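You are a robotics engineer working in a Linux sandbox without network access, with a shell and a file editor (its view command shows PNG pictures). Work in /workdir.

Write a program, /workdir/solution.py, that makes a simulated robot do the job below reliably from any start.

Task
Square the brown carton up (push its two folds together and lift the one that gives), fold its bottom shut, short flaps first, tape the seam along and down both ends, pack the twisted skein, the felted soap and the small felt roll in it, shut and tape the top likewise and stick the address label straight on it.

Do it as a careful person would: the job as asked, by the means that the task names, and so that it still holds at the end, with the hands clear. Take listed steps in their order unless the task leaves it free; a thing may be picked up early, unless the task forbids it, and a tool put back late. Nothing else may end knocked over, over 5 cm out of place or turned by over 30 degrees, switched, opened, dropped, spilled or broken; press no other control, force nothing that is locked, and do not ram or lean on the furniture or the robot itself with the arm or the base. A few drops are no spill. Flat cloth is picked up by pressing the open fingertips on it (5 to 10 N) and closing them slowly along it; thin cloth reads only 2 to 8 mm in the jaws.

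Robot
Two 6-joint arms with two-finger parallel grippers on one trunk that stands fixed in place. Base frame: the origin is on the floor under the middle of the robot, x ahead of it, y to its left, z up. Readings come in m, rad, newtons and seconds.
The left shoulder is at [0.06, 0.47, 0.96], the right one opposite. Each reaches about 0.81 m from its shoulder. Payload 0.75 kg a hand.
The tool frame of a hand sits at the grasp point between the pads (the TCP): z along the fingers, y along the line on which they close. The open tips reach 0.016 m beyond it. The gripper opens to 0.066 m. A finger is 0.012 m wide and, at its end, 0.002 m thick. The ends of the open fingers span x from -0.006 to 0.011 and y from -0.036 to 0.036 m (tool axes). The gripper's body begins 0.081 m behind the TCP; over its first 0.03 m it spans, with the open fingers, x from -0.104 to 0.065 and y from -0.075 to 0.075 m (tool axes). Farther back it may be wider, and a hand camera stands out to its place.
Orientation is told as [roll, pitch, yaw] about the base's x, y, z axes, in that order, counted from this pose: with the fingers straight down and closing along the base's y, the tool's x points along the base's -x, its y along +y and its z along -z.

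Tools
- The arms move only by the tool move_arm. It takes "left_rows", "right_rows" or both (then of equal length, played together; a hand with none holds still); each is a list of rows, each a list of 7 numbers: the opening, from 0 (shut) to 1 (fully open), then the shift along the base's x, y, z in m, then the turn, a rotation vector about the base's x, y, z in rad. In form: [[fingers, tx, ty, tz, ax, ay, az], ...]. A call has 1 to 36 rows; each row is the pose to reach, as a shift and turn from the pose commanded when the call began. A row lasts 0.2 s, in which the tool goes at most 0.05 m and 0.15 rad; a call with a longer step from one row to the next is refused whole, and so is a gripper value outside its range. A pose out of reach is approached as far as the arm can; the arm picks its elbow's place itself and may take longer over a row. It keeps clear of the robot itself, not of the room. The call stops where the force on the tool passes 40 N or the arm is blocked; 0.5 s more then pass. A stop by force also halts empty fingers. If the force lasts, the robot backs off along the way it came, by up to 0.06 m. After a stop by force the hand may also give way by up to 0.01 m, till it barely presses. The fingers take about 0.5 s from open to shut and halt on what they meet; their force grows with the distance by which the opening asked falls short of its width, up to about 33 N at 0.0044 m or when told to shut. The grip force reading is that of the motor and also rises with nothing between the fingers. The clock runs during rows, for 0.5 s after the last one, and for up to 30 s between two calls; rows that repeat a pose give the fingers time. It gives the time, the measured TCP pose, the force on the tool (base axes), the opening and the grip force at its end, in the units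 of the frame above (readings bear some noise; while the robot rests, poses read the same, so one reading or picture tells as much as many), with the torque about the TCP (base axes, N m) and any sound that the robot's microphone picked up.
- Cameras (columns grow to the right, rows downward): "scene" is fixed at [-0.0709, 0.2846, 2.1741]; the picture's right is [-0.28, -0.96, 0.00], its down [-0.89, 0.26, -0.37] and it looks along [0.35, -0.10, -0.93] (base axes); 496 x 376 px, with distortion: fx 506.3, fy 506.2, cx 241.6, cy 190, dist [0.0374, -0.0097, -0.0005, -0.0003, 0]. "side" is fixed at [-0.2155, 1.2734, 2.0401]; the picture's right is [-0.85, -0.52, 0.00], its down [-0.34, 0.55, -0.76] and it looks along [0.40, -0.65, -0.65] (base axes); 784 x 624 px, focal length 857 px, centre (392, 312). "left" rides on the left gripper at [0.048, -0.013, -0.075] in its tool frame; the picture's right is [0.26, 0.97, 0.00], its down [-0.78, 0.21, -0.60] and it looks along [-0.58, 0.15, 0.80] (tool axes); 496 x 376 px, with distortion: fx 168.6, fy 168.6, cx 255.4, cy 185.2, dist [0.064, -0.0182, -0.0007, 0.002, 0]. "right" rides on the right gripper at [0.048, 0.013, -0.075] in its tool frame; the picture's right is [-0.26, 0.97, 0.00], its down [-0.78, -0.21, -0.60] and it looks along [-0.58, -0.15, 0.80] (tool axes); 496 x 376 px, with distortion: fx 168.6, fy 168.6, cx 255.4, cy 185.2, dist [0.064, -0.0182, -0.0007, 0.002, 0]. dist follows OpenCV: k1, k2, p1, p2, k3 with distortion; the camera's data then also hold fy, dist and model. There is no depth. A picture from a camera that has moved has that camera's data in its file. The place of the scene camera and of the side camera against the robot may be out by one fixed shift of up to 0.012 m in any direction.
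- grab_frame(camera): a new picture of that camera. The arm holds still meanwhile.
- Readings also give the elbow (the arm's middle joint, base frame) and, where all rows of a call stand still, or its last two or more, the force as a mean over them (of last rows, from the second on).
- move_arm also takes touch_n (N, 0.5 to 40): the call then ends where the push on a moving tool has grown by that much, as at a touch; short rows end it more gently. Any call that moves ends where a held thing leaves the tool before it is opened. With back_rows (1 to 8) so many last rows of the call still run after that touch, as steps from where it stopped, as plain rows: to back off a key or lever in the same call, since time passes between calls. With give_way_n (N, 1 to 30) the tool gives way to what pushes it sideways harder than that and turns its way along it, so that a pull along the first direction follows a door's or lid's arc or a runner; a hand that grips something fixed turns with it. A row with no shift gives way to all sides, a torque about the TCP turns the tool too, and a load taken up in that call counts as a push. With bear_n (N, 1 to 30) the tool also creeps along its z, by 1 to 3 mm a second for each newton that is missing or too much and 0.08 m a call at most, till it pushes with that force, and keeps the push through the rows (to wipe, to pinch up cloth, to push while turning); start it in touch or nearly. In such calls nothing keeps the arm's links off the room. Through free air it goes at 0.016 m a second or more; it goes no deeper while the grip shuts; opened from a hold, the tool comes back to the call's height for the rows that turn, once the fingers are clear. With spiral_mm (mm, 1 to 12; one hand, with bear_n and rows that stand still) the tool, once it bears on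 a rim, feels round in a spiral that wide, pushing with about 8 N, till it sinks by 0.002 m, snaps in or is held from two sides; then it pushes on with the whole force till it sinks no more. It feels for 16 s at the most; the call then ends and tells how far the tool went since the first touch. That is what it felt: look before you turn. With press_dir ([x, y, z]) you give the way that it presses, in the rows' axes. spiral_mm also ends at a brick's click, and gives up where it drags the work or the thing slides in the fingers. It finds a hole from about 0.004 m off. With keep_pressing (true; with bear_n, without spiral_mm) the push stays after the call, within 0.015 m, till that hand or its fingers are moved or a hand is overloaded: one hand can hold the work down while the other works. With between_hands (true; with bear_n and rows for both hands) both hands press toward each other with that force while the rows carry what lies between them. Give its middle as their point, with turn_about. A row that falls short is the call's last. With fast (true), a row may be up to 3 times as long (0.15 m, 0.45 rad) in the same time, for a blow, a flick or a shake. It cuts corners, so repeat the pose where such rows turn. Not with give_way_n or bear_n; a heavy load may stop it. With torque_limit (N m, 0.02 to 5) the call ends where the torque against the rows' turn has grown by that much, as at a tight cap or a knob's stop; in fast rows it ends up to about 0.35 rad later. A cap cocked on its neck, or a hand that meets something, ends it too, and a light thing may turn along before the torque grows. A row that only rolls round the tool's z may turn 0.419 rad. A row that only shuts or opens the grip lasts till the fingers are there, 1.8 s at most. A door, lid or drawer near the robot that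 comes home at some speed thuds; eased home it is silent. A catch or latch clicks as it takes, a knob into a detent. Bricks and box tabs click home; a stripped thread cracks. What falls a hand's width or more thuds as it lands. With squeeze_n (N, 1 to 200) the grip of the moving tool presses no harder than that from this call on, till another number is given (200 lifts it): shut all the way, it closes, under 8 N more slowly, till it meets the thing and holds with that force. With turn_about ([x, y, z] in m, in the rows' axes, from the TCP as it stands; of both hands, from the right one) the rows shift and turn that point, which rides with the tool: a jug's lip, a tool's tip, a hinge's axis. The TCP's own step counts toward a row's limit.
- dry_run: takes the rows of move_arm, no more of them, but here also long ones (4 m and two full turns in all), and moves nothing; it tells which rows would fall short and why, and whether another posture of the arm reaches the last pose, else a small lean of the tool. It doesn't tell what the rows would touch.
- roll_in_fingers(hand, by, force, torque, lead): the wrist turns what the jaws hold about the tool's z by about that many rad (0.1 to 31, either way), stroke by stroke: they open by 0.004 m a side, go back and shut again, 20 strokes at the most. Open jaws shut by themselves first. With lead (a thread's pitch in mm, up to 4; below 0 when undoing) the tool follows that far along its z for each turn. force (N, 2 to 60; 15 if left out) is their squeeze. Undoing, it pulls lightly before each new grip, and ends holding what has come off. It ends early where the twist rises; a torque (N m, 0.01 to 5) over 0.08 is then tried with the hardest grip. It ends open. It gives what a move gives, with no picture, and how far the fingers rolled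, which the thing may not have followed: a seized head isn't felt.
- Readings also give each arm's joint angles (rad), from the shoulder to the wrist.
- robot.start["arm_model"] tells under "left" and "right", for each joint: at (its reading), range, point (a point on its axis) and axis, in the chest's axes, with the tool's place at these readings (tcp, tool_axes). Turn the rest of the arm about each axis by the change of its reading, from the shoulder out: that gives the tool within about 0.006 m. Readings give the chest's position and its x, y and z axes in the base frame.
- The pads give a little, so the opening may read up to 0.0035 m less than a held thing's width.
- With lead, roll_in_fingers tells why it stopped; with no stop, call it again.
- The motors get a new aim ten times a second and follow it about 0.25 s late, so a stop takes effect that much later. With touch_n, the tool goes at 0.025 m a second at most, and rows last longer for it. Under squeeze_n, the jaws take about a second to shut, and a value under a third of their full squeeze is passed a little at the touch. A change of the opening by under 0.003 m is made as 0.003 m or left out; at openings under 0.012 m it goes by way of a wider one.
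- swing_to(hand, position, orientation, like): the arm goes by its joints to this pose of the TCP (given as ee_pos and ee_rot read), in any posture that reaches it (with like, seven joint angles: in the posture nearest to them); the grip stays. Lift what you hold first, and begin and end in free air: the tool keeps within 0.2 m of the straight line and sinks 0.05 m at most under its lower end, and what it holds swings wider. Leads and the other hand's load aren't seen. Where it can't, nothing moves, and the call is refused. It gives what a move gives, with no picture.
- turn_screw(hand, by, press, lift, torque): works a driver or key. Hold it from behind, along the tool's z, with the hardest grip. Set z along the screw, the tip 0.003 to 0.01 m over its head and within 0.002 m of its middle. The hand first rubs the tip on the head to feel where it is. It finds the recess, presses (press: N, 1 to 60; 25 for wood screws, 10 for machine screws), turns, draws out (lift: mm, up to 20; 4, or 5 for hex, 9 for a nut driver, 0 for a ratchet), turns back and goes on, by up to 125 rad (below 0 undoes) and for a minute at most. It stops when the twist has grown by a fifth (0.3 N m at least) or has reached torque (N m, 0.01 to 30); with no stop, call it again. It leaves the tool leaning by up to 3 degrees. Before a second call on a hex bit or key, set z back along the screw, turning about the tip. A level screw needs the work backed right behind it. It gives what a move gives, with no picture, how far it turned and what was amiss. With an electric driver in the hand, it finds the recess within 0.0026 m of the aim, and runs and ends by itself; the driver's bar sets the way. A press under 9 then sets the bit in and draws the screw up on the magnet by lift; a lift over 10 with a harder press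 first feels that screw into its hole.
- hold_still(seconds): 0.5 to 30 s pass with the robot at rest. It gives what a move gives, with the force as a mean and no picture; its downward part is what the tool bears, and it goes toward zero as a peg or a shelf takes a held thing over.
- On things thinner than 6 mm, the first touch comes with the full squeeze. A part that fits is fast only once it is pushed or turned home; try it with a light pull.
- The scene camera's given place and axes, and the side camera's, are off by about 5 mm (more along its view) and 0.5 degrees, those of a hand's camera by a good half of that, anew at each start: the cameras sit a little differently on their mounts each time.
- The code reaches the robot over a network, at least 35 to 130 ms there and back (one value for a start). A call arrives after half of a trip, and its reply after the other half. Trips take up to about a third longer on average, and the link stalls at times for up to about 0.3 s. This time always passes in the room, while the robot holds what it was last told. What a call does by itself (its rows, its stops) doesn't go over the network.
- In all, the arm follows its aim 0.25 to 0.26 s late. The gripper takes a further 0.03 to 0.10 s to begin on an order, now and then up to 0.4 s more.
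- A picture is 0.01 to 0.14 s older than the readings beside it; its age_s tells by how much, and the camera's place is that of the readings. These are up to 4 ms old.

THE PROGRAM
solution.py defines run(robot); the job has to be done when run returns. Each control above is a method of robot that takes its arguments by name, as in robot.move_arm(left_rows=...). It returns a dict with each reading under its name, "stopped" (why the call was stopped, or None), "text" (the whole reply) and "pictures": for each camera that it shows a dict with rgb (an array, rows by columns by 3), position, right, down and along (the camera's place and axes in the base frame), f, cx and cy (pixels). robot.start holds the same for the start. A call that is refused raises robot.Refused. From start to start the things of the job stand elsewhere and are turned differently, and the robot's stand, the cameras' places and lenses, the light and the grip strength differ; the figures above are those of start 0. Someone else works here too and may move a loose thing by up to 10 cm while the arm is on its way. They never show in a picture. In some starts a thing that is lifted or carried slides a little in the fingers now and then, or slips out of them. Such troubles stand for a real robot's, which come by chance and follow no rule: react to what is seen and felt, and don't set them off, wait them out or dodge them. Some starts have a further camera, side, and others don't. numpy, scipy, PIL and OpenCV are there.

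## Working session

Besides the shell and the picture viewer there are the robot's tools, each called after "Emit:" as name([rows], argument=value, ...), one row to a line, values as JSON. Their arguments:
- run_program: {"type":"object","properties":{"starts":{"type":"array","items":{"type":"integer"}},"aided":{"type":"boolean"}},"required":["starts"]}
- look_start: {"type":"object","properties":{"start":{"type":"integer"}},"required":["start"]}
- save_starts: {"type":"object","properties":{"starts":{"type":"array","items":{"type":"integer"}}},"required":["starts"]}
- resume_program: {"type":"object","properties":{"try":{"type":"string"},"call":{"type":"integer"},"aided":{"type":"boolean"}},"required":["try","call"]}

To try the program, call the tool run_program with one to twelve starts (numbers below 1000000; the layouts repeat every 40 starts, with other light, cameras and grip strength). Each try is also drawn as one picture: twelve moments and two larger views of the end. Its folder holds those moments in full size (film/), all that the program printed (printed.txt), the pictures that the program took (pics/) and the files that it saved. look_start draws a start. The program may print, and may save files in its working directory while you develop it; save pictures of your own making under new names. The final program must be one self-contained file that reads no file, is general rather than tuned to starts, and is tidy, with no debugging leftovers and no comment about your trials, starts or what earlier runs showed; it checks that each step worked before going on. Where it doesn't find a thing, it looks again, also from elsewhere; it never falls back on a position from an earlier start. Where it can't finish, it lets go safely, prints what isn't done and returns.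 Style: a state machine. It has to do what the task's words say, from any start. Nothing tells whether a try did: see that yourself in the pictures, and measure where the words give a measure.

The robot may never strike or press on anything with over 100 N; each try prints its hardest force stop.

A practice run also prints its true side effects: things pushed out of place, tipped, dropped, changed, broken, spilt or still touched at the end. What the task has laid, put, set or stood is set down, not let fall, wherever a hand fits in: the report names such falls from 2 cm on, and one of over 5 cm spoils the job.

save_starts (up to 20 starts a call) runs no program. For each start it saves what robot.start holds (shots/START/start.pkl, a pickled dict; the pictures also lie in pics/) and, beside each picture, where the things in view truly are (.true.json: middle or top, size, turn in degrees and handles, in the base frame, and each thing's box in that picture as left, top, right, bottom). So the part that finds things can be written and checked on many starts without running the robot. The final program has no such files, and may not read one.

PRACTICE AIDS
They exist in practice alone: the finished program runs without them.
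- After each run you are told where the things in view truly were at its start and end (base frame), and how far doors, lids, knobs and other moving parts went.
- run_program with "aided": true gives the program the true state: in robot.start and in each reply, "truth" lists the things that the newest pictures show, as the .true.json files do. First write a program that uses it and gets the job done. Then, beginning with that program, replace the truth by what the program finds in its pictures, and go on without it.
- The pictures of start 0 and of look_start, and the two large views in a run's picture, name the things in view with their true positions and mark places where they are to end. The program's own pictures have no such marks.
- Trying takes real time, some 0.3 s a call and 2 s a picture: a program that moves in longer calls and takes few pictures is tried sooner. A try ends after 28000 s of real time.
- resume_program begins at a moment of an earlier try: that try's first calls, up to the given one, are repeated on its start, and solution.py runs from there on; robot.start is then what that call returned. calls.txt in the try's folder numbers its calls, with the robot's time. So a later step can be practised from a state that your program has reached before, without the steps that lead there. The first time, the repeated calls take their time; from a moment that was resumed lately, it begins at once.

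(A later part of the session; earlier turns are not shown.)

```bash
cd /workdir && sed -n 561,960p dev/src/c_job.py
```

```text
        def onward(flap, *grasp):
            stages = [Carton(after.pose, *numbers) for numbers in np.linspace(self.carton.numbers[:4], after.numbers[:4], 5)]
            return [stage.pinched(flap, 0, *grasp) for stage in stages] + [after.pinched(flap, 8, *grasp)]

        for arm, flap, side in ((self.L, NEAR, -1), (self.R, FAR, 1)):
            options = [(0.02 * abs(tilt - 10), *grasp, flap, *grasp) for tilt in (-10, 0, 10, 20, 30, 42)
                       for grasp in [(0.025 * side, tilt * side, 90 - 90 * side)]]
            _, *grasps[arm] = self.pinch(arm, flap, options, lambda p, R, *grasp: onward(*grasp))
            if arm is self.L and (self.carton.yaw > -32 or self.R.range_to(self.carton.crease(FAR)[0]) > 0.64):
                self.carry(arm, after.numbers[:3])
                self.watch(self.R)
        ways = {arm: onward(*grasp) for arm, grasp in grasps.items()}
        after.flaps[:] = self.carton.flaps
        self.expect(after)
        self.go({arm: [(*pose, None, -1.5 * Z) for pose in way] for arm, way in ways.items()}, step=0.012)
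        self.hands.jaws(ways, 0.45, NONE)

    def fold_short(self):
        """Push both short flaps in at once, so that the pushes cancel."""
        def push(flap):
            inward, way = carton.crease(flap)[2], []
            for angle in range(0, 101, 10):
                axes = rot(np.cross(inward, Z), ramp(angle, 0, 60, 5, 25)) @ lean(carton.yaw + 90, 10)
                point = carton.on_flap(flap, angle, 0.052, 0.002) + 0.025 * heading(carton.yaw + 90)
                way.append(tip_at(point + 0.015 * axes[:, 1] * np.sign(axes[:, 1] @ inward), axes, 0.45,
                                  ramp(angle, 0, 30, 0, 4) * (cos(angle) * inward - sin(angle) * Z)))
            return way

        fresh = max(self.carton.flaps[[FAR, NEAR]]) < 14
        if fresh:
            self.true_up()
        carton = self.carton
        ways = {self.L: push(NEAR), self.R: push(FAR)}
        if not fresh:
            self.hands.travel({arm: (way[0][0] + 0.05 * Z, *way[0][1:]) for arm, way in ways.items()})
            self.confirm()
        self.go(ways, step=0.01)
        carton.flaps[[FAR, NEAR]] = 60, 100
        self.leave_flap(self.R, FAR)
        self.watch(flaps=[FAR])
        if carton.flaps[FAR] > 40:
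            return "crease_far"
        self.leave_flap(self.L, NEAR)
        self.inspect()
        return "spread"

    def leave_flap(self, arm, flap):
        inward = self.carton.crease(flap)[2]
        self.go({arm: [(arm.aim[0] + up * Z - out * inward, None, None, NONE) for up, out in ((0.055, 0.03), (0.1, 0.1))]}, step=0.02)

    def crease_far(self):
        """Pinch the far flap well down toward its wall, so that it stays shut by itself."""
        R, carton = self.R, self.carton
        middle, _, inward, _ = carton.crease(FAR)

        def press(tilt):
            aside = ramp(tilt, 18, 26, 0.028, 0.038) * heading(carton.yaw + 90)
            return [tip_at(middle + (inside - 0.036) * inward + aside + z * Z, lean(carton.yaw + 90, tilt), 1)
                    for inside, z in ((0.03, 0.11), (0.035, 0.05), (0.046, 0.015), (0.046, -0.006), (0.042, -0.028))]

        way = press(*self.hands.enter(R, [(0.02 * tilt, tilt) for tilt in (6, 12, 18, 26)], press, ["carton"]))
        self.go({R: way[1]}, free=True)
        self.go({R: way[2:]}, step=0.01)
        self.go({R: [(R.aim[0] - 0.002 * inward, None, grip) for grip in (0.8, 0.6, 0.4)]})
        self.hands.jaws([R], 0.19 if self.visits["crease_far"] == 1 else 0)
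        self.hands.jaws([R], 1)
        self.go({R: way[0]}, step=0.02)
        self.leave_flap(self.L, NEAR)
        carton.flaps[[FAR, NEAR]] = 100, 60
        return self.inspect()

    def fold_near(self):
        """Slide the carton to where it is taped; there one finger keeps the near flap down and the other backs the left wall."""
        L, R = self.L, self.R
        if self.carton.flaps[RIGHT] <= HALF_SHUT:
            self.hold(R, -0.035, self.taping_berth())
        carton, seam, left = self.carton, heading(self.carton.yaw), heading(self.carton.yaw + 90)
        way = self.push_short(NEAR, np.linspace(25, 102, 7), 0.077, 35, 1, 2.5)
        self.hands.travel({L: (way[0][0] - 0.02 * seam, *way[0][1:])})
        self.go({L: (way[1][0] - 0.02 * seam,)}, free=True)
        self.go({L: way[2:] + [(way[-1][0] - 0.033 * (1 - grip) * left, None, grip) for grip in (0.85, 0.7, 0.55, 0.44)]}, step=0.01)
        carton.flaps[NEAR] = 100
        self.let_go(R)
        self.watch(R)
        if norm(L.tip - carton.on_flap(NEAR, 100, 0.05) - 0.0585 * left) > 0.02:
            raise Trouble("the near flap has not gone down")
        return "fold_right"

    def fold_right(self):
        """Fold the right long flap over the short ones, pushing against the left hand."""
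        L, R, carton = self.L, self.R, self.carton
        inward, angles = carton.crease(RIGHT)[2], np.linspace(min(0.0, carton.flaps[RIGHT]), 90, 10)

        def push(skew, tilt, roll):
            axes = lean(azimuth(inward) + skew, tilt, roll)
            shift = -0.027 * heading(carton.yaw) - 0.034 * axes[:, 1] * np.sign(axes[2, 1])
            arc = [tip_at(carton.on_flap(RIGHT, angle, ramp(angle, 45, 90, 0.056, 0.045), 0.004) + shift, axes, 1,
                          5 * cos(angle) * inward - np.interp(angle, [0, 45, 90], [2, 5, 12]) * Z) for angle in angles]
            return [(arc[0][0] - 0.05 * inward + 0.02 * Z, axes, 1), (arc[0][0] - 0.03 * inward, axes)] + arc

        options = [(0.02 * abs(skew) + 0.02 * abs(tilt - 45), skew, tilt, roll) for skew in (0, 12, 24) for tilt in (35, 45, 55) for roll in (90, -90)]
        way = push(*self.hands.enter(R, options, push))
        self.go({R: way[1]}, free=True)
        self.go({R: way[2:], L: [(None, None, None, -4.5 * cos(angle) * inward - 2.5 * Z) for angle in angles]}, step=0.012)
        if R.p[2] > R.aim[0][2] + 0.012:
            self.go({R: way[-3:] + way[-1:] * 8}, step=0.006)
        carton.flaps[RIGHT], before = 90, carton.numbers.copy()
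        self.watch()
        if R.p[2] > R.aim[0][2] + 0.012 or apart(before, carton.numbers) > 0.03:
            raise Trouble("the right flap has not gone down")
        return "fold_left"

    def fold_left(self):
        """Fold the left long flap, and hold both long flaps down with the left hand."""
        L, R, carton = self.L, self.R, self.carton
        inward, axes = carton.crease(LEFT)[2], lean(carton.yaw, 35)

        def straddle(angle):
            grip = ramp(angle, 60, 90, 1, 0.8)
            point = carton.on_flap(LEFT, angle, ramp(angle, 0, 90, 0.055, 0.048), 0.0025) - 0.072 * heading(carton.yaw)
            return tip_at(point + 0.033 * grip * inward, axes, grip,
                          ramp(angle, 0, 20, 0, 6) * cos(angle) * inward - np.interp(angle, [0, 60, 90], [0, 6, 16]) * Z)

        way = [straddle(angle) for angle in (-40, -25, 0, 10, 20, 30, 45, 55, 65, 75, 85, 90) if angle > min(carton.flaps[LEFT], 90) - 15]
        if norm(L.tip - carton.top) > 0.12:
            self.hands.travel({L: (way[0][0] + 0.04 * Z, axes, 1, NONE)})
        else:
            self.go({L: [(L.aim[0] + 0.025 * Z - 0.004 * inward, None, None, NONE), (L.aim[0] + 0.05 * Z - 0.006 * inward, axes, 1)]}, step=0.015)
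        self.go({L: way}, step=0.01)
        self.go({R: [(R.p + 0.03 * Z, None, None, NONE), (R.p + 0.08 * Z + 0.06 * inward,)]})
        carton.flaps[:] = 90
        self.watch(R, flaps=[LEFT, RIGHT])
        if min(carton.flaps[[LEFT, RIGHT]]) < 40 or abs(L.tip[2] - carton.top[2]) > 0.009 or self.astray:
            raise Trouble("the long flaps have not gone down as they should")
        return "take_gun"

    # ------------------------------------------------------------ taping

    def to_handle(self, tilt, skew):
        """The way down to the tape gun's handle; it slants where the arm would be too stretched to lift the gun."""
        place = self.places["gun"]
        p, axes = level(place, TABLE + 0.029) + rot(Z, place[2]) @ HANDLE, lean(place[2] + skew, tilt, 180)
        back = ramp(self.R.range_to(p), 0.56, 0.63, 0, 0.06) * heading(place[2])
        return [(p + z * Z - k * back, axes, 1) for z, k in ((0.13, 1), (0.04, 0), (0, 0))]

    def seat_cost(self, seat):
        way = self.taping(seat)
        return self.R.rate(way)[0] + 40 * max(0.0, self.R.postures(*way[1][:2])[1] + 0.04)

    def grasp_gun(self, options):
        """Shut the right hand on the gun's handle; tells whether it holds it. Options: dislike, tilt and skew."""
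        R = self.R
        way = self.reach_for(R, "gun", options, self.to_handle)
        self.go({R: way[2]}, step=0.012)
        self.hands.jaws([R], 0)
        if not 0.018 < R.width < 0.026:
            self.let_go(R)
            return False
        self.taken(R, "gun", way)
        self.seat = gun_seat(math.degrees(math.acos(-R.R[2, 2])))
        return True

    def take_gun(self):
        if not self.grasp_gun([(self.seat_cost(gun_seat(tilt)) + 0.04 * abs(skew), tilt, skew)
                               for tilt in range(25, 41, 5) for skew in (-6, -3, 0, 3, 6)]):
            return "take_gun"
        self.go({self.R: (self.to_handle(0, 0)[0][0], None, None, GUN_WEIGHT)}, step=0.015)
        return "right_gun"

    def right_gun(self):
        """A gun that has sagged in the fingers shortens the reach: it is set right against the carton's side."""
        R, right = self.R, heading(self.carton.yaw - 90)
        best = min(map(gun_seat, range(28, 45, 4)), key=self.seat_cost)

        def way(x, pitch):
            poses = [(self.gun_pose(seat, x, z, pitch), off) for seat, z, off in
                     ((self.seat, 0.04, 0.14), (self.seat, -0.025, 0.125), (self.seat, -0.025, 0.103), (best, -0.025, 0.1), (best, -0.02, 0.125), (best, 0.05, 0.125))]
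            return [(p + off * right, *more) for (p, *more), off in poses]

        options = [(3 * abs(x - 0.04), x, pitch) for x in (0.0, 0.04, 0.08) for pitch in (-70, -90, -110, -130)]
        self.seat_gun()
        chosen = self.hands.enter(R, options, way)
        for _ in range(3):
            self.seat_gun()
            if self.seat_cost(self.seat) < self.seat_cost(best) + 0.35 or self.seat[1][2, 0] < best[1][2, 0] + 0.07:
                break
            self.go({R: way(*chosen)}, step=0.012, swing=0.06)
        return "tape"

    def seat_gun(self):
        """Look how the gun sits in the right hand."""
        if self.R.width < 0.012:
            raise Trouble("the tape gun is not in the hand")
        seat, share = find_held_gun(self.eyes.look(self.R), self.R.p, self.R.R)
        origin, axes = self.seat = seat if share > 0.72 else self.seat
        self.R.load = np.array([(*(origin + axes @ part), radius) for part, radius in
                                ((HUB, 0.058), (ROLLER - 0.02 * X, 0.035), (HANDLE - 0.09 * X, 0.018))])

    @property
    def roller(self):
        return self.seat[0] + self.seat[1] @ ROLLER

    @property
    def roller_at(self):
        """Where the roller is, from the middle of the carton's top and in its axes."""
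        return (self.R.p + self.R.R @ self.roller - self.carton.top) @ rot(Z, self.carton.yaw)

    def gun_pose(self, seat, x, z, pitch, forward=0.0, down=0.0):
        """The way point for a point of the roller's way. At the walls the gun is turned against the arm's yielding."""
        seam = heading(self.carton.yaw)
        nose, side = sin(pitch) * Z - cos(pitch) * seam, np.cross(seam, Z)
        axes = rot(Z, -np.sign(x) * ramp(abs(x), 0.08, 0.119, 0, 4)) @ np.column_stack([nose, np.cross(side, nose), side]) @ seat[1].T
        return self.carton.top + x * seam + z * Z - axes @ (seat[0] + seat[1] @ ROLLER), axes, None, GUN_WEIGHT + forward * seam - down * Z

    def taping(self, seat):
        return [self.gun_pose(seat, *point) for point in sum(TO_THE_WALL + ON_THE_WALL[:1] + UP_THE_WALL + ONTO_THE_TOP + ALONG_THE_TOP + DOWN_THE_WALL, [])]

    def seat_under(self, push=0.0):
        """The gun twists in the fingers as it is pushed against a wall: its seat once that push has dropped to this."""
        now = self.R.push @ heading(self.carton.yaw)
        back = rot(Z, azimuth(self.seat[1][:, 0]) * (min(push / now, 1.0) - 1 if abs(now) > 1 else 0.0))
        return back @ self.seat[0], back @ self.seat[1]

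    def roll_tape(self, stretches, *axes):
        """Lead the roller, steering it sideways and along these axes. Gives the number of rips heard as the tape unrolls."""
        self.hands.heard = ""
        for stretch in stretches:
            self.seat_gun()
            self.go({self.R: [self.gun_pose(self.seat_under(*point[3:4]), *point) for point in stretch]}, step=0.007)
            for axis in (heading(self.carton.yaw + 90), *axes):
                self.R.steer(axis, self.roller)
        return self.hands.heard.count("rip")

    def start_tape(self):
        """Press the roller on the far wall, harder and higher till the tape takes, and roll it onto the top. Tells whether that worked."""
        self.roll_tape(TO_THE_WALL)
        for effort, stretch in zip(EFFORTS, ON_THE_WALL):
            if self.roll_tape([stretch]):
                break
        rips = self.roll_tape(harder(UP_THE_WALL, max(effort, EFFORTS[1])) + ONTO_THE_TOP)
        caught = bool(self.roller_at[0] > 0.085)
        return rips + self.roll_tape(OVER_THE_EDGE * caught + ALONG_THE_TOP[:1]) >= 2 and self.roller_at[0] < 0.07

    def end_tape(self):
        """Roll down the near wall; again and harder where the tape does not take or the roller rides up over the edge."""
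        for effort in EFFORTS:
            rips = 0
            for stretch in harder(DOWN_THE_WALL, effort):
                rips += self.roll_tape([stretch], Z)
                x, _, z = self.roller_at
                if x > -0.105 and z > -0.008:
                    break
            if rips >= 2 and z < -0.025:
                return True
        return False

    def tear_tape(self):
        """Tip the gun onto its blade and lift it off, as far as the wrist can follow."""
        R, (x, _, z) = self.R, self.roller_at
        for less in (0, 12, 24, 36):
            way = [self.gun_pose(self.seat, 1.3 * x, z + 0.015, ramp(x, -0.12, 0.12, -130 - less / 2, -95)),
                   self.gun_pose(self.seat, 1.25 * x, z + 0.14, -110 + less * np.sign(x))]
            if R.strain(self.hands.sample(R, [R.aim] + way), R.aim_q) < 2:
                break
        self.go({R: way}, step=0.012)

    def steady(self):
        """Press the shut carton down with the left hand, beside the seam."""
        inward = self.carton.crease(LEFT)[2]

        def press(roll):
            point, axes = self.carton.top - 0.047 * inward + 0.015 * heading(self.carton.yaw), lean(azimuth(inward), 45, roll)
            return [tip_at(point + 0.05 * Z - 0.02 * inward, axes, 0, NONE), tip_at(point + 0.012 * Z, axes), tip_at(point, axes, 0, -12 * Z)]

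        way = press(*self.hands.enter(self.L, [(0.0, roll) for roll in (90, -90)], press))
        self.go({self.L: way[1]}, free=True)
        self.go({self.L: way[2]}, step=0.006)

    def tape(self):
        """Roll tape up the far wall, along the seam and down the near wall, and tear it off over the blade.

        The left hand holds the flaps down till the tape does, and then steps aside.
        """
        L, R, left = self.L, self.R, heading(self.carton.yaw + 90)
        self.hands.enter(R, [(0.0,)], lambda: self.taping(self.seat), ["carton", "hand"])
        laid = self.start_tape()
        if laid and L.grip:
            self.go({L: [(L.p + 0.04 * Z, None, None, NONE), (L.p + 0.05 * Z + 0.1 * left,)]}, step=0.02)
            self.steady()
        laid = laid and self.roll_tape(ALONG_THE_TOP[1:]) >= 4 and self.end_tape()
        self.tear_tape()
        if not laid and self.visits["tape"] % 2:
            return "right_gun"
        self.go({L: [(L.p + 0.03 * Z, None, None, NONE), (L.p + 0.06 * Z + 0.08 * left, None, 1)]}, step=0.02)
        return "put_gun"

    def put_gun(self):
        self.seat_gun()
        self.put_back(self.R)
        return "check_tape"

    def check_tape(self):
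        """Look at the seam and at both end walls; where tape is missing, another strip is laid."""
        carton = self.carton
        self.watch(self.L, self.R, flaps=[LEFT, RIGHT])
        self.hands.travel({arm: self.lookout(arm, carton.top - 0.04 * Z, bearing, 33, 0.26) for arm, bearing in ((self.L, 125), (self.R, 62))})
        shown = carton.tape_shown(self.eyes.look_all())
        if (shown[np.isfinite(shown)] < 0.22).any():
            return "shove" if self.astray else "fold_left"
        self.taped.add(carton.pose)
        self.visits.clear()
        carton.flaps[:] = 90
        return self.next_step()

    # ------------------------------------------------------------ turning the carton over

    def heave(self, after, along, heights, options):
        """Take the carton between both hands and move it into another pose. Options: dislike, spin and slant of a hand."""
        carton = self.carton

        def way(arm, spin, slant):
            inward = heading(carton.yaw - 90 * arm.side)
            axes = rot(heading(carton.yaw + 90), -spin) @ lean(azimuth(inward), 90 - slant)
            p = tip_at(carton.middle + along * heading(carton.yaw) - 0.0735 * inward + 0.009 * Z, axes)[0]
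            poses = self.swing(p, axes, after, heights, -1)
            pushes = [10 * heading(yaw - 90 * arm.side) for yaw in np.linspace(carton.yaw, after.yaw, len(poses))]
            end, last, out = poses[-1][0] + (after.lift - 0.003 - heights[-1]) * Z, poses[-1][1], -unit(pushes[-1])
            return ([(p - 0.05 * inward + 0.05 * Z, axes, 0.7, NONE), (p - 0.025 * inward, axes), (p - 0.003 * inward, axes), (p, axes, 0.7, pushes[0])]
                    + [(*pose, None, push) for pose, push in zip(poses, pushes)]
                    + [(end, last), (end, last, None, NONE), (end + 0.03 * out, last), (end + 0.05 * out + 0.07 * Z, last)])

        ways = {}
        for arm in (self.L, self.R):
            ways[arm] = way(arm, *self.hands.enter(arm, options, lambda *chosen: way(arm, *chosen), ["carton", "hand"]))
        self.confirm()
        self.go({arm: poses[1] for arm, poses in ways.items()}, free=True)
        self.expect(after)
        for part, step in ((slice(2, 4), 0.01), (slice(4, -4), 0.02), (slice(-4, -1), 0.008), (slice(-1, None), 0.03)):
            self.go({arm: poses[part] for arm, poses in ways.items()}, step=step)
        return self.inspect()

    def shove(self):
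        """Bring a carton whose flaps give no hold any more back to where it is taped."""
        after = self.carton.at(self.taping_berth())
        return self.heave(after, -0.01, [after.lift + 0.012] * 4, [(0.02 * slant, 0, slant) for slant in (10, 20, 30, 40, 55)])

    def tip_over(self):
        """Turn the carton onto its far end."""
        options = [(0.03 * abs(slant - 7) + 0.002 * abs(spin - 15), spin, slant) for spin in (-45, -15, 15, 45) for slant in (7, 12, 17)]
        return self.heave(Carton("on end", *self.berth(0, 0.05)), -0.05, (0.138, 0.162, 0.176, 0.179, 0.171, 0.153, 0.125), options)

    def set_upright(self):
        """Take the left flap and stand the carton on its taped bottom."""
        goals = {yaw: Carton("upright", *self.berth(yaw, self.packing_y)) for yaw in (-20, -10, 0, 10)}

        def onward(p, R, yaw):
            return self.swing(p, R, goals[yaw], (0.109, 0.135, 0.145, 0.142, 0.13, 0.112, 0.088, 0.052))

        options = [(0.01 * abs(tilt - 40) + 0.01 * abs(yaw + 20), 0.015, -tilt, roll, yaw)
                   for tilt in (20, 30, 40) for roll in (0, 180) for yaw in goals]
        way, yaw = self.pinch(self.L, LEFT, options, onward)
        self.set_down(self.L, way, goals[yaw])
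        self.let_go(self.L)
        return self.inspect()

    # ------------------------------------------------------------ packing

    def both_sides(self, way_for):
        """Lead each hand along its way for the long flap on its side, both at once, so that their pushes cancel."""
        ways, options = {}, [(0.01 * abs(tilt - 15), tilt, roll) for tilt in (5, 15, 25, 35, 45) for roll in (0, 180)]
        for arm, flap in ((self.L, LEFT), (self.R, RIGHT)):
            ways[arm] = way_for(flap, *self.hands.enter(arm, options, lambda *chosen: way_for(flap, *chosen), ["carton", "hand"]))
        self.confirm()
        self.go({arm: way[1] for arm, way in ways.items()}, free=True)
        self.go({arm: way[2:-1] for arm, way in ways.items()}, step=0.01)
        self.go({arm: way[-1] for arm, way in ways.items()})

    def spread(self):
        """Bend both long flaps outward, so that a hand fits between them, or else a short flap."""
        carton, limit = self.carton, -80 if self.to_pack else -20

        def bend(flap, tilt, roll):
            inward = carton.crease(flap)[2]
            axes = rot(np.cross(inward, Z), 20) @ lean(carton.yaw, tilt, roll)
            finger = 0.033 * axes[:, 1] * np.sign(axes[:, 1] @ inward)
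            radius = 0.056 if carton.flaps[flap] > min(carton.flaps[[LEFT, RIGHT]]) + 8 else 0.046
            arc = [tip_at(carton.on_flap(flap, angle, radius, -0.002) - finger, axes, 1, 6 * (sin(angle) * Z - cos(angle) * inward))
                   for angle in np.linspace(carton.flaps[flap], limit, 7)]
            return ([(arc[0][0] + 0.02 * inward + z * Z, axes, 1, NONE) for z in (0.07, 0)] + arc
                    + [(arc[1][0] + 0.008 * inward + z * Z, axes, 1, NONE) for z in (0.005, 0.07)])

        self.both_sides(bend)
        carton.flaps[[LEFT, RIGHT]] = limit / 2
        return self.inspect()

    def look_inside(self):
        """Note which things lie in the carton."""
        carton = self.carton
        self.hands.travel({self.L: tip_at(carton.middle + 0.15 * Z - 0.01 * heading(carton.yaw), lean(carton.yaw - 10, 14, 180), 1)})
        view = self.eyes.look(self.L)
```

```bash
cd /workdir && sed -n 961,1110p dev/src/c_job.py; cat dev/lg.sh; dev/lg.sh 150_start122 31 92 230
```

```text
        floor = level(carton.middle, TABLE + 0.035) + np.array([rot(Z, carton.yaw) @ vec(x, y, 0) for x in np.linspace(-0.1, 0.1, 41)
                                                                for y in np.linspace(-0.065, 0.065, 27)])
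        self.packed |= {name for name in ITEMS if name in self.homes and (view.shows(PARTS[name][0][0], floor) > 0).sum() > 15}

    def grasp(self, name):
        """Shut the left hand on a thing to pack; tells whether it holds it."""
        L, (length, width, _) = self.L, SIZES[name]

        def take(turned, tilt):
            place, grip = self.places[name], min(1.0, (width + 0.022) / JAWS)
            return [tip_at(level(place, TABLE + z), lean(place[2] + turned, tilt), grip, NONE) for z in (0.11, 0.05, 0.007)]

        way = self.reach_for(L, name, [(0.03 * abs(tilt - 4), turned, tilt) for turned in (0, 180) for tilt in (-8, 4, 14)], take)
        self.hands.settle(L, within=0.002)
        self.go({L: way[2]}, step=0.01)
        self.hands.jaws([L], 0)
        if not width - 0.014 < L.width < width + 0.005:
            self.hands.jaws([L], 1)
            self.go({L: way[0]})
            return False
        self.taken(L, name, way)
        L.load = np.array([(k * (length / 2 - 0.015), 0, 0.004, 0.028) for k in (-1, 0, 1)])
        return True

    def pick(self):
        """Take up the next thing that is not in the carton."""
        self.look_inside()
        if not self.to_pack:
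            return self.inspect()
        if not self.grasp(self.to_pack[0]):
            return "pick"
        self.go({self.L: (self.L.aim[0] + 0.173 * Z,)}, step=0.015)
        return "stow"

    def stow(self):
        """Lay the thing into the carton: two go side by side, the third in the groove between them."""
        L, carton, name = self.L, self.carton, self.L.holds
        along, aside, high = ITEMS[name]
        bed, seam = level(carton.middle) + rot(Z, carton.yaw) @ vec(along, aside, 0), heading(carton.yaw)
        shaft = [tip_at(bed + k * (0.007 + along) * -seam + z * Z, rot(seam, 410 * aside * slant) @ lean(carton.yaw, tilt))
                 for k, z, slant, tilt in ((1, 0.215, 0, 22), (1, 0.14, 0, 14), (1, 0.09, 1, 10), (0, high + 0.01, 1, 2), (0, high, 1, 2))]
        self.hands.travel({L: shaft[0]})
        self.confirm()
        self.go({L: shaft[1:3]}, step=0.02, free=True)
        self.go({L: shaft[3:]}, step=0.012)
        self.hands.lower(L, high - 0.015)
        self.hands.jaws([L], min(1.0, (SIZES[name][1] + 0.009) / JAWS))
        self.go({L: [(L.aim[0] + 0.035 * Z,)] + shaft[2::-1]}, step=0.015)
        return "pick"

    def gather(self):
        """Bend both long flaps in, so that they spring back upright."""
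        carton = self.carton

        def bend(flap, tilt, roll):
            inward = carton.crease(flap)[2]
            axes = rot(np.cross(inward, Z), 24) @ lean(carton.yaw, tilt, roll)
            arc = [tip_at(carton.on_flap(flap, angle, 0.048, 0.004) + min(0.0, 0.03 * sin(angle)) * inward, axes, 0, 4 * inward)
                   for angle in np.linspace(carton.flaps[flap], -8 - 0.55 * carton.flaps[flap], 7)]
            return ([(arc[0][0] - 0.015 * inward + z * Z, axes, 0, NONE) for z in (0.07, 0)] + arc
                    + [(arc[-1][0] - 0.05 * inward, axes, 0, NONE), (arc[-1][0] - 0.06 * inward + 0.07 * Z, axes)])

        self.both_sides(bend)
        carton.flaps[[LEFT, RIGHT]] = AJAR
        return self.inspect()

    # ------------------------------------------------------------ labelling

    def laying(self, toward, axes):
        """The way that sets the hanging end of the label on the carton and lowers the rest after it."""
        end = self.carton.top + 0.052 * heading(toward) - 0.024 * heading(self.carton.yaw + 90)
        return [tip_at(end - 0.092 * cos(angle) * heading(toward) + (0.095 * sin(angle) + up) * Z, rot(Z, toward) @ axes)
                for angle, up in ((45, 0.035), (45, 0), (30, 0), (15, 0), (4, 0))]

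    def label_on_top(self):
        """The place of the label on the carton, if it lies there."""
        views = [self.eyes.look(arm) for arm in (self.L, self.R) if not arm.holds] + [self.eyes.look()]
        place, score = spot("label", views, self.carton.top, 0.06, self.carton.top[2] - PARTS["label"][0][1])
        return place if score > 0.5 and not self.R.holds else None

    def take_label(self):
        """Pinch the label's free edge and peel it off the dispenser."""
        R = self.R
        if R.holds:
            return "stick_label"

        def peel(skew, roll, turned):
            place, axes = self.places["label"], lean(0, 55, roll) @ rot(Y, skew)
            bite = self.label_bite + np.interp(skew, [-60, 0, 30, 60], [0.012, 0, 0, 0.005])
            edge, back = level(place, TABLE + 0.079) - bite * heading(place[2]), -rot(Z, place[2]) @ unit(level(axes[:, 2], 0) + 0.3 * X)
            way = [tip_at(edge + far * back + up * Z, rot(Z, place[2]) @ axes, 0.7) for far, up in ((0.06, 0.05), (0.04, 0), (0, 0), (0.01, 0.09))]
            return way + self.laying(self.carton.yaw + turned, axes)

        options = [(0.0003 * skew ** 2, skew, roll, turned) for skew in range(-60, 61, 15) for roll in (90, -90) for turned in (0, 180)]
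        way = self.reach_for(R, "label", options, peel)
        self.hands.settle(R)
        off, share = label_offset(self.eyes.look(R), self.places["label"])
        self.go({R: (way[2][0] + off * (share > 0.45),)}, step=0.008)
        self.hands.settle(R, within=0.002)
        self.hands.jaws([R], 0)
        R.holds, R.load, self.label_grip = "label", np.array([(0, 0, 0.075, 0.05)]), rot(Z, -self.places["label"][2]) @ R.R
        caught = R.width > 0.0025
        if not caught:
            self.go({R: way[3][:2]}, step=0.008)
            if R.width > 0.00015 or not self.lies_before(R, "label"):
                return "stick_label"
        self.label_bite += 0.005 if caught else -0.004
        self.let_go(R)
        return "take_label"

    def reach_top(self, points):
        """Travel with the left hand to above the carton; gives the way of its fingertips down onto each point and up again."""
        def dabs(tilt, roll):
            return [tip_at(point + z * Z, lean(self.carton.yaw - 90, tilt, roll), 0.6, push * Z)
                    for point in points for z, push in ((0.025, 0), (0, -6), (0.025, 0))]

        return dabs(*self.hands.enter(self.L, [(0.02 * tilt, tilt, roll) for tilt in (15, 25, 35, 45) for roll in (0, 180)], dabs))

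    def stick_label(self):
        """Lay the label along the seam, and hold it down while the right fingers slide off it."""
        L, R, carton = self.L, self.R, self.carton
        toward, = self.hands.enter(R, [(0.0, carton.yaw + turned) for turned in (0, 180)], lambda toward: self.laying(toward, self.label_grip))
        ahead, left = heading(toward), heading(carton.yaw + 90)
        self.hands.settle(R)
        self.confirm()
        self.go({R: self.laying(toward, self.label_grip)[1:]}, step=0.006)
        way = self.reach_top([carton.top + 0.022 * ahead - 0.014 * left])
        self.go({L: way[1]}, step=0.005)
        self.hands.jaws([R], 0.15)
        self.go({R: (R.aim[0] - 0.04 * ahead,)}, step=0.004)
        self.go({R: (R.aim[0] - 0.02 * ahead - 0.08 * left + 0.05 * Z,), L: way[2]})
        return self.inspect()

    def press_label(self):
        """Press the label on all over, and see that it lies straight."""
        L, place = self.L, self.label_on_top()
        if place is not None:
            points = [level(place, self.carton.top[2]) + rot(Z, place[2]) @ vec(x, y, 0)
                      for x, y in ((-0.025, 0.02), (-0.025, -0.02), (0.025, -0.02), (0.025, 0.02))]
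            self.go({L: self.reach_top(points)}, step=0.008)
        self.watch(L, self.R)
        place = self.label_on_top()
        if place is None:
            return "take_label"
        self.labelled = abs(wrap(place[2] - self.carton.yaw, 180)) < 8
        return "done" if self.labelled else "give_up"
#!/bin/bash
# lg.sh run from to : log between calls
awk -v a=$2 -v b=$3 '/^== /{n=$3} n>=a && n<b' /workdir/runs/$1/log.txt | sed 's/  */ /g; s/\[ /[/g; s/ \]/]/g' | cut -c1-${4:-170}
== make_room 31
== square 31
 [32 56s travel:552] l [0.361 0.267 0.829] e[-1 1 -1] r0 F[-4 3 2] w0.066 r [0.414 -0.125 0.83] e[-3 1 0] r0 F[-6 -4 2] w0.066
 flat [0.379 0.14 -81.702] 0.87 ([0.379, 0.138, 0.742], -82.0)
 flat [0.379 0.139 -81.929] 0.86 ([0.379, 0.138, 0.742], -82.0)
 [36 58s square:1546] l [0.362 0.267 0.756] e[0 1 1] r0 F[2 -1 2] w0.04 r [0.417 -0.125 0.755] e[-1 1 0] r0 F[1 1 3] w0.0
 [37 60s square:1548] l [0.362 0.267 0.737] e[0 1 3] r0 F[-4 5 19] w0.0399 r [0.418 -0.127 0.74] e[0 -1 6] r0 F[-12 -10 15] w0.0
 [38 61s square:1550] l [0.36 0.268 0.738] e[-2 2 -2] r1 F[2 -1 -5] w0.04 r [0.415 -0.129 0.74] e[-2 -2 -4] r1 F[4 2 -5] w0.0
 [39 62s creep:438] l [0.363 0.262 0.74] e[0 0 0] r0 F[-4 3 2] w0.04 r [0.417 -0.123 0.744] e[1 -2 -1] r0 F[-5 -4 1] w0.0
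 [40 64s creep:438] l [0.364 0.257 0.74] e[1 0 0] r0 F[-4 2 2] w0.04 r [0.418 -0.117 0.746] e[2 0 2] r0 F[-6 -5 2] w0.0
 [41 65s creep:438] l [0.364 0.254 0.74] e[1 1 0] r0 F[-5 3 2] w0.04 r [0.418 -0.113 0.745] e[2 -1 0] r0 F[-6 -5 2] w0.0
 [42 66s creep:438] l [0.365 0.248 0.739] e[0 0 0] r0 F[-6 3 1] w0.04 r [0.417 -0.109 0.745] e[2 -1 0] r0 F[-6 -5 2] w0.0
 [43 67s square:1552] l [0.365 0.246 0.739] e[1 -1 0] r1 F[-4 4 2] w0.04 r [0.415 -0.105 0.745] e[1 1 0] r0 F[-4 -7 2] w0.0
 [44 69s square:1554] l [0.366 0.245 0.739] e[1 0 0] r0 F[-8 23 2] w0.04 r [0.417 -0.105 0.745] e[1 0 0] r0 F[-2 -24 2] w0.0
 [45 72s square:1556] l [0.366 0.244 0.739] e[1 -2 0] r0 F[4 7 -3] w0.0399 r [0.416 -0.086 0.815] e[3 1 0] r0 F[1 -10 -1] w0.0
 TEXT time_s: 75.0 | left_ee_pos: [0.3719, 0.212, 0.7548] | left_ee_rot: [0.035, -0.696, -1.482] | left_force: [0.1, -0.4, -1.4] | left_wrist_torque: [-0.12, 0.18, 0.06] | left_width: 0.0402 | left_gripper_force: 0.3 | left_joint 
 STOP 46 in row 10 (left hand): the force on the tool passed its limit at 41 N (the reading
 TROUBLE stopped in row 10 (left hand): the force on the tool passed its limit at 41 N (the readings are from after the stop); the commanded pose is now the measured one
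 [46 75s square:1562] l [0.379 0.201 0.743] e[0 0 0] r0 F[0 0 -1] w0.0402 r [0.421 -0.075 0.865] e[0 0 0] r0 F[7 4 1] w0.0
 ^ raised in square:1562
== recover 46
 [47 78s free_hands:1254] r [0.387 -0.102 0.986] e[-4 4 2] r0 F[1 1 -4] w0.0
 [48 78s settle:432] r [0.391 -0.105 0.985] e[-1 2 0] r1 F[7 7 2] w0.0
 [49 80s jaws:421] l [0.382 0.203 0.743] e[3 3 0] r0 F[1 0 1] w0.0655
 [50 82s let_go:1607] l [0.375 0.225 0.795] e[-1 1 1] r1 F[5 -4 -5] w0.066
 [51 84s free_hands:1254] l [0.348 0.244 0.915] e[-2 2 1] r1 F[1 -1 -5] w0.066
== inspect_lying 51
 [52 88s travel:552] l [0.277 0.227 0.91] e[-2 1 2] r1 F[4 -4 -1] w0.066 r [0.276 -0.084 0.911] e[-2 2 3] r1 F[4 6 -2] w0.0657
 flat [0.4 0.163 -84.543] 0.34 ([0.397, 0.087, 0.742], -83.0)
 flat [0.405 0.091 -82.533] 0.50 ([0.397, 0.087, 0.742], -83.0)
 fit 55 lying 0.406 0.025 -82 sh-69 q0.81 11,-38,21@-0/0 ? ? 2,-36,19@-2/-0 1s
 fit 55 lying 0.406 0.024 -83 sh-69 q0.81 10,-38,21@-2/0 ? ? 3,-35,20@-2/-0 1s
== flatten 55
 [56 94s travel:552] r [0.418 -0.089 0.835] e[-1 0 2] r0 F[-7 -5 0] w0.0657
 [57 98s flatten:1577] r [0.419 -0.099 0.842] e[-1 -1 -2] r1 F[0 1 -3] w0.0657
== inspect_lying 57
 [58 102s travel:552] l [0.296 0.181 0.916] e[-1 3 -1] r1 F[-3 5 0] w0.066 r [0.297 -0.134 0.919] e[0 1 2] r1 F[4 5 -1] w0.0657
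 fit 61 lying 0.407 0.020 -83 sh-83 q0.76 ? ? ? ? 1s
 fit 61 lying 0.406 0.020 -83 sh-83 q0.77 ? ? ? ? 1s
== make_room 61
== square 61
 [62 108s travel:552] l [0.382 0.219 0.831] e[0 1 1] r0 F[-6 4 0] w0.066 r [0.43 -0.175 0.83] e[0 0 0] r0 F[-6 -3 1] w0.0657
 fit 65 lying 0.406 0.020 -83 sh-83 q0.77 ? ? ? ? 1s
 fit 65 lying 0.406 0.020 -83 sh-83 q0.76 ? ? ? ? 1s
 [66 112s square:1546] l [0.384 0.219 0.756] e[2 1 1] r0 F[1 0 3] w0.04 r [0.43 -0.175 0.756] e[0 0 1] r0 F[-1 0 2] w0.0
 [67 114s square:1548] l [0.382 0.218 0.737] e[0 0 3] r0 F[-4 3 12] w0.0396 r [0.43 -0.175 0.74] e[0 0 5] r0 F[-3 -5 19] w0.0
 [68 115s square:1550] l [0.381 0.219 0.738] e[-1 1 -2] r0 F[4 -4 -5] w0.04 r [0.429 -0.176 0.741] e[-2 -1 -3] r0 F[6 3 -5] w0.0
 [69 116s creep:438] l [0.382 0.214 0.74] e[0 1 0] r0 F[-5 5 2] w0.04 r [0.429 -0.171 0.744] e[-1 0 0] r0 F[-6 -4 1] w0.0
 [70 117s creep:438] l [0.383 0.209 0.741] e[0 0 1] r1 F[-6 4 2] w0.04 r [0.43 -0.167 0.745] e[0 -1 1] r0 F[-6 -4 1] w0.0
 [71 118s creep:438] l [0.384 0.205 0.739] e[0 0 -1] r1 F[-5 4 2] w0.04 r [0.428 -0.163 0.744] e[-1 -1 0] r0 F[-6 -3 2] w0.0
 [72 119s creep:438] l [0.384 0.2 0.739] e[-1 -1 -1] r1 F[-5 4 1] w0.04 r [0.428 -0.159 0.743] e[0 -2 -1] r0 F[-6 -4 2] w0.0
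 [73 120s square:1552] l [0.383 0.197 0.74] e[-1 -1 0] r0 F[-3 4 2] w0.04 r [0.427 -0.155 0.745] e[-1 0 0] r0 F[-5 -4 2] w0.0
 [74 122s square:1554] l [0.384 0.197 0.741] e[1 0 0] r0 F[-6 25 1] w0.04 r [0.427 -0.156 0.744] e[-1 0 0] r0 F[5 -21 2] w0.0
 [75 126s square:1556] l [0.382 0.192 0.739] e[-1 -5 -1] r0 F[7 2 -6] w0.04 r [0.423 -0.128 0.821] e[-2 8 7] r1 F[1 -8 0] w0.0
 [76 129s square:1562] l [0.385 0.143 0.749] e[-4 -4 1] r1 F[-4 5 3] w0.04 r [0.408 -0.052 0.869] e[-9 13 10] r2 F[-6 -8 4] w0.0
 [77 131s square:1564] r [0.405 -0.046 0.867] e[-3 6 2] r1 F[-3 -6 10] w0.0
 [78 134s square:1565] l [0.373 0.297 0.931] e[2 1 1] r0 F[0 0 -4] w0.04
 [79 139s square:1566] r [0.393 0.052 0.801] e[-1 -3 -2] r0 F[-6 -9 2] w0.0
 [80 144s square:1567] r [0.409 -0.073 0.947] e[-1 -1 -3] r1 F[2 3 -2] w0.0
== inspect_lying 80
 [81 149s travel:552] l [0.295 0.193 0.978] e[0 2 1] r1 F[4 -5 2] w0.066 r [0.295 -0.123 0.979] e[1 -1 1] r0 F[4 5 0] w0.0658
 fit 84 lying 0.396 0.052 -77 sh-6 q0.32 ? ? ? ? 1s
 fit 84 lying 0.377 0.142 -83 sh-9 q0.57 0,-21,14@6/0 -4,8,24@11/0 -2,-20,12@1/0 ? 1s
 fit 84 lying 0.378 0.156 -84 sh-24 q0.64 0,-6,14@4/0 -2,5,19@13/0 -1,-6,12@-5/0 0,-16,6@5/0 1s
 fit 84 lying 0.378 0.163 -84 sh-34 q0.84 0,1,14@-0/0 -1,1,13@1/0 -1,2,12@1/0 -1,2,12@1/0 1s
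== flatten 84
 [85 159s travel:552] r [0.369 0.049 0.893] e[-1 -1 1] r0 F[-9 -13 -2] w0.0658
 [86 164s flatten:1577] r [0.394 0.014 0.838] e[0 0 -6] r1 F[1 1 -4] w0.0658
 REACH flatten:1577 right short 0.024 to [0.395 0.012 0.86] q [0.92 0.85 0.89 0.13 1.27 -0.79]
== inspect_lying 86
 [87 170s travel:552] l [0.271 0.289 0.92] e[-1 -2 2] r0 F[4 -2 1] w0.066 r [0.273 -0.02 0.916] e[1 2 -1] r0 F[4 8 -1] w0.0658
 fit 90 lying 0.387 0.149 -83 sh-73 q0.78 ? ? ? 4,-35,27@8/0 1s
 fit 90 lying 0.388 0.151 -84 sh-73 q0.77 ? ? ? 5,-33,26@9/0 1s
== flatten 90
 [91 177s travel:552] r [0.4 0.038 0.827] e[0 0 1] r0 F[-9 -12 -1] w0.0658
 [92 181s flatten:1577] r [0.399 0.03 0.837] e[-2 -1 -7] r1 F[1 2 -4] w0.0658
```

```bash
cd /workdir && ls runs/150_start122 runs/150_start122/pics runs/150_start122/film | head -150 | tr '\n' ' '; cat dev/ov.py; cat dev/sqstat.py
```

```text
runs/150_start122: calls.txt film film.png fit055.pkl fit061.pkl fit065.pkl fit084.pkl fit090.pkl fit096.pkl fit102.pkl fit108.pkl fit114.pkl forces.txt log.txt pics printed.txt solution.py state000.key state000.pkl state031.key state031.pkl state046.key state046.pkl state051.key state051.pkl state055.key state055.pkl state057.key state057.pkl state061.key state061.pkl state080.key state080.pkl state084.key state084.pkl state086.key state086.pkl state090.key state090.pkl state092.key state092.pkl state096.key state096.pkl state098.key state098.pkl state102.key state102.pkl state104.key state104.pkl state108.key state108.pkl state110.key state110.pkl state114.key state114.pkl state116.key state116.pkl  runs/150_start122/film: 00_0s.png 01_22s.png 02_56s.png 03_69s.png 04_88s.png 05_103s.png 06_115s.png 07_149s.png 08_170s.png 09_187s.png 10_219s.png 11_244s.png  runs/150_start122/pics: 000_left.json 000_left.png 000_right.json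 000_right.png 000_scene.json 000_scene.png 000_side.json 000_side.png 003_left.json 003_left.png 004_right.json 004_right.png 006_left.json 006_left.png 007_right.json 007_right.png 010_left.json 010_left.png 011_right.json 011_right.png 013_left.json 013_left.png 014_right.json 014_right.png 017_left.json 017_left.png 018_right.json 018_right.png 020_left.json 020_left.png 021_right.json 021_right.png 024_left.json 024_left.png 025_right.json 025_right.png 027_left.json 027_left.png 028_right.json 028_right.png 031_left.json 031_left.png 032_right.json 032_right.png 034_left.json 034_left.png 035_right.json 035_right.png 036_scene.json 036_scene.png 039_left.json 039_left.png 040_right.json 040_right.png 041_scene.json 041_scene.png 064_left.json 064_left.png 065_right.json 065_right.png 066_scene.json 066_scene.png 072_left.json 072_left.png 073_right.json 073_right.png 074_scene.json 074_scene.png 076_left.json 076_left.png 078_right.json 078_right.png 079_scene.json 079_scene.png 101_left.json 101_left.png """ov.py dumps: overlay of fitted carton on the views"""
exec(open('/workdir/dev/faces.py').read().split('if __name__')[0])
def overlay(views, c, numbers, raw=False):
    ims = []
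    for v in views:
        pts, tg, panels = c.shape(numbers); px = v.project(pts); seen = v.sees(pts, panels)
        lo, hi = np.clip(px.min(0) - 15, 0, None), np.minimum(px.max(0) + 15, v.rgb.shape[1::-1]); mid = (lo + hi) / 2; size = max(hi - lo); k = 440 / size
        M = np.array([[k, 0, 220 - k * mid[0]], [0, k, 220 - k * mid[1]]]); im = cv2.warpAffine(v.rgb, M, (440, 440), flags=cv2.INTER_CUBIC)
        if not raw:
            for p in px[seen]: cv2.circle(im, tuple(int(round(x)) for x in M @ (*p, 1)), 1, (0, 255, 255), -1)
        ims.append(im[::-1, ::-1] if v.camera != "scene" else im)
    return np.hstack(ims)
if __name__ == "__main__":
    rows = []
    for f in sys.argv[1:]:
        a, b = f.split('/'); f = f"/workdir/runs/{a.replace('_', '_start')}/fit{b}.pkl"
        views, T, more = load(f); c = Carton(more[0], 0, 0, 0); rows.append(overlay(views, c, more[-1]))
    Image.fromarray(np.vstack(rows)).save('/workdir/tmp/a.png')
import glob, re, sys, numpy as np
for d in sorted(sum((glob.glob(f"/workdir/runs/{r}_start*") for r in sys.argv[1:]), [])):
    for part in open(d + "/log.txt").read().split("== ")[1:]:
        if not part.startswith("square"): continue
        L = [[np.array(v.split(), float) for v in re.findall(r"\[([-\d. ]+)\]", l)] for l in part.split("\n") if re.search(r"square:\d+\] l.* r \[", l)]
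        if len(L) < 6: continue
        yaw = (re.findall(r"flat \[ *\S+ +\S+ +([-\d.]+)", part) or [0])[-1]
        z = lambda i, k: f"{(L[i][k][2] - 0.74) * 1000:.0f}"
        sp = lambda i: np.linalg.norm(L[i][0] - L[i][3]) * 1000
        print(d.split("/")[-1].replace("start", ""), f"{float(yaw):.0f} L", z(1, 0), z(4, 0), "R", z(1, 3), z(2, 3), z(3, 3), z(4, 3), f"span {sp(4):.0f} d{sp(4) - sp(5):.0f}")
```

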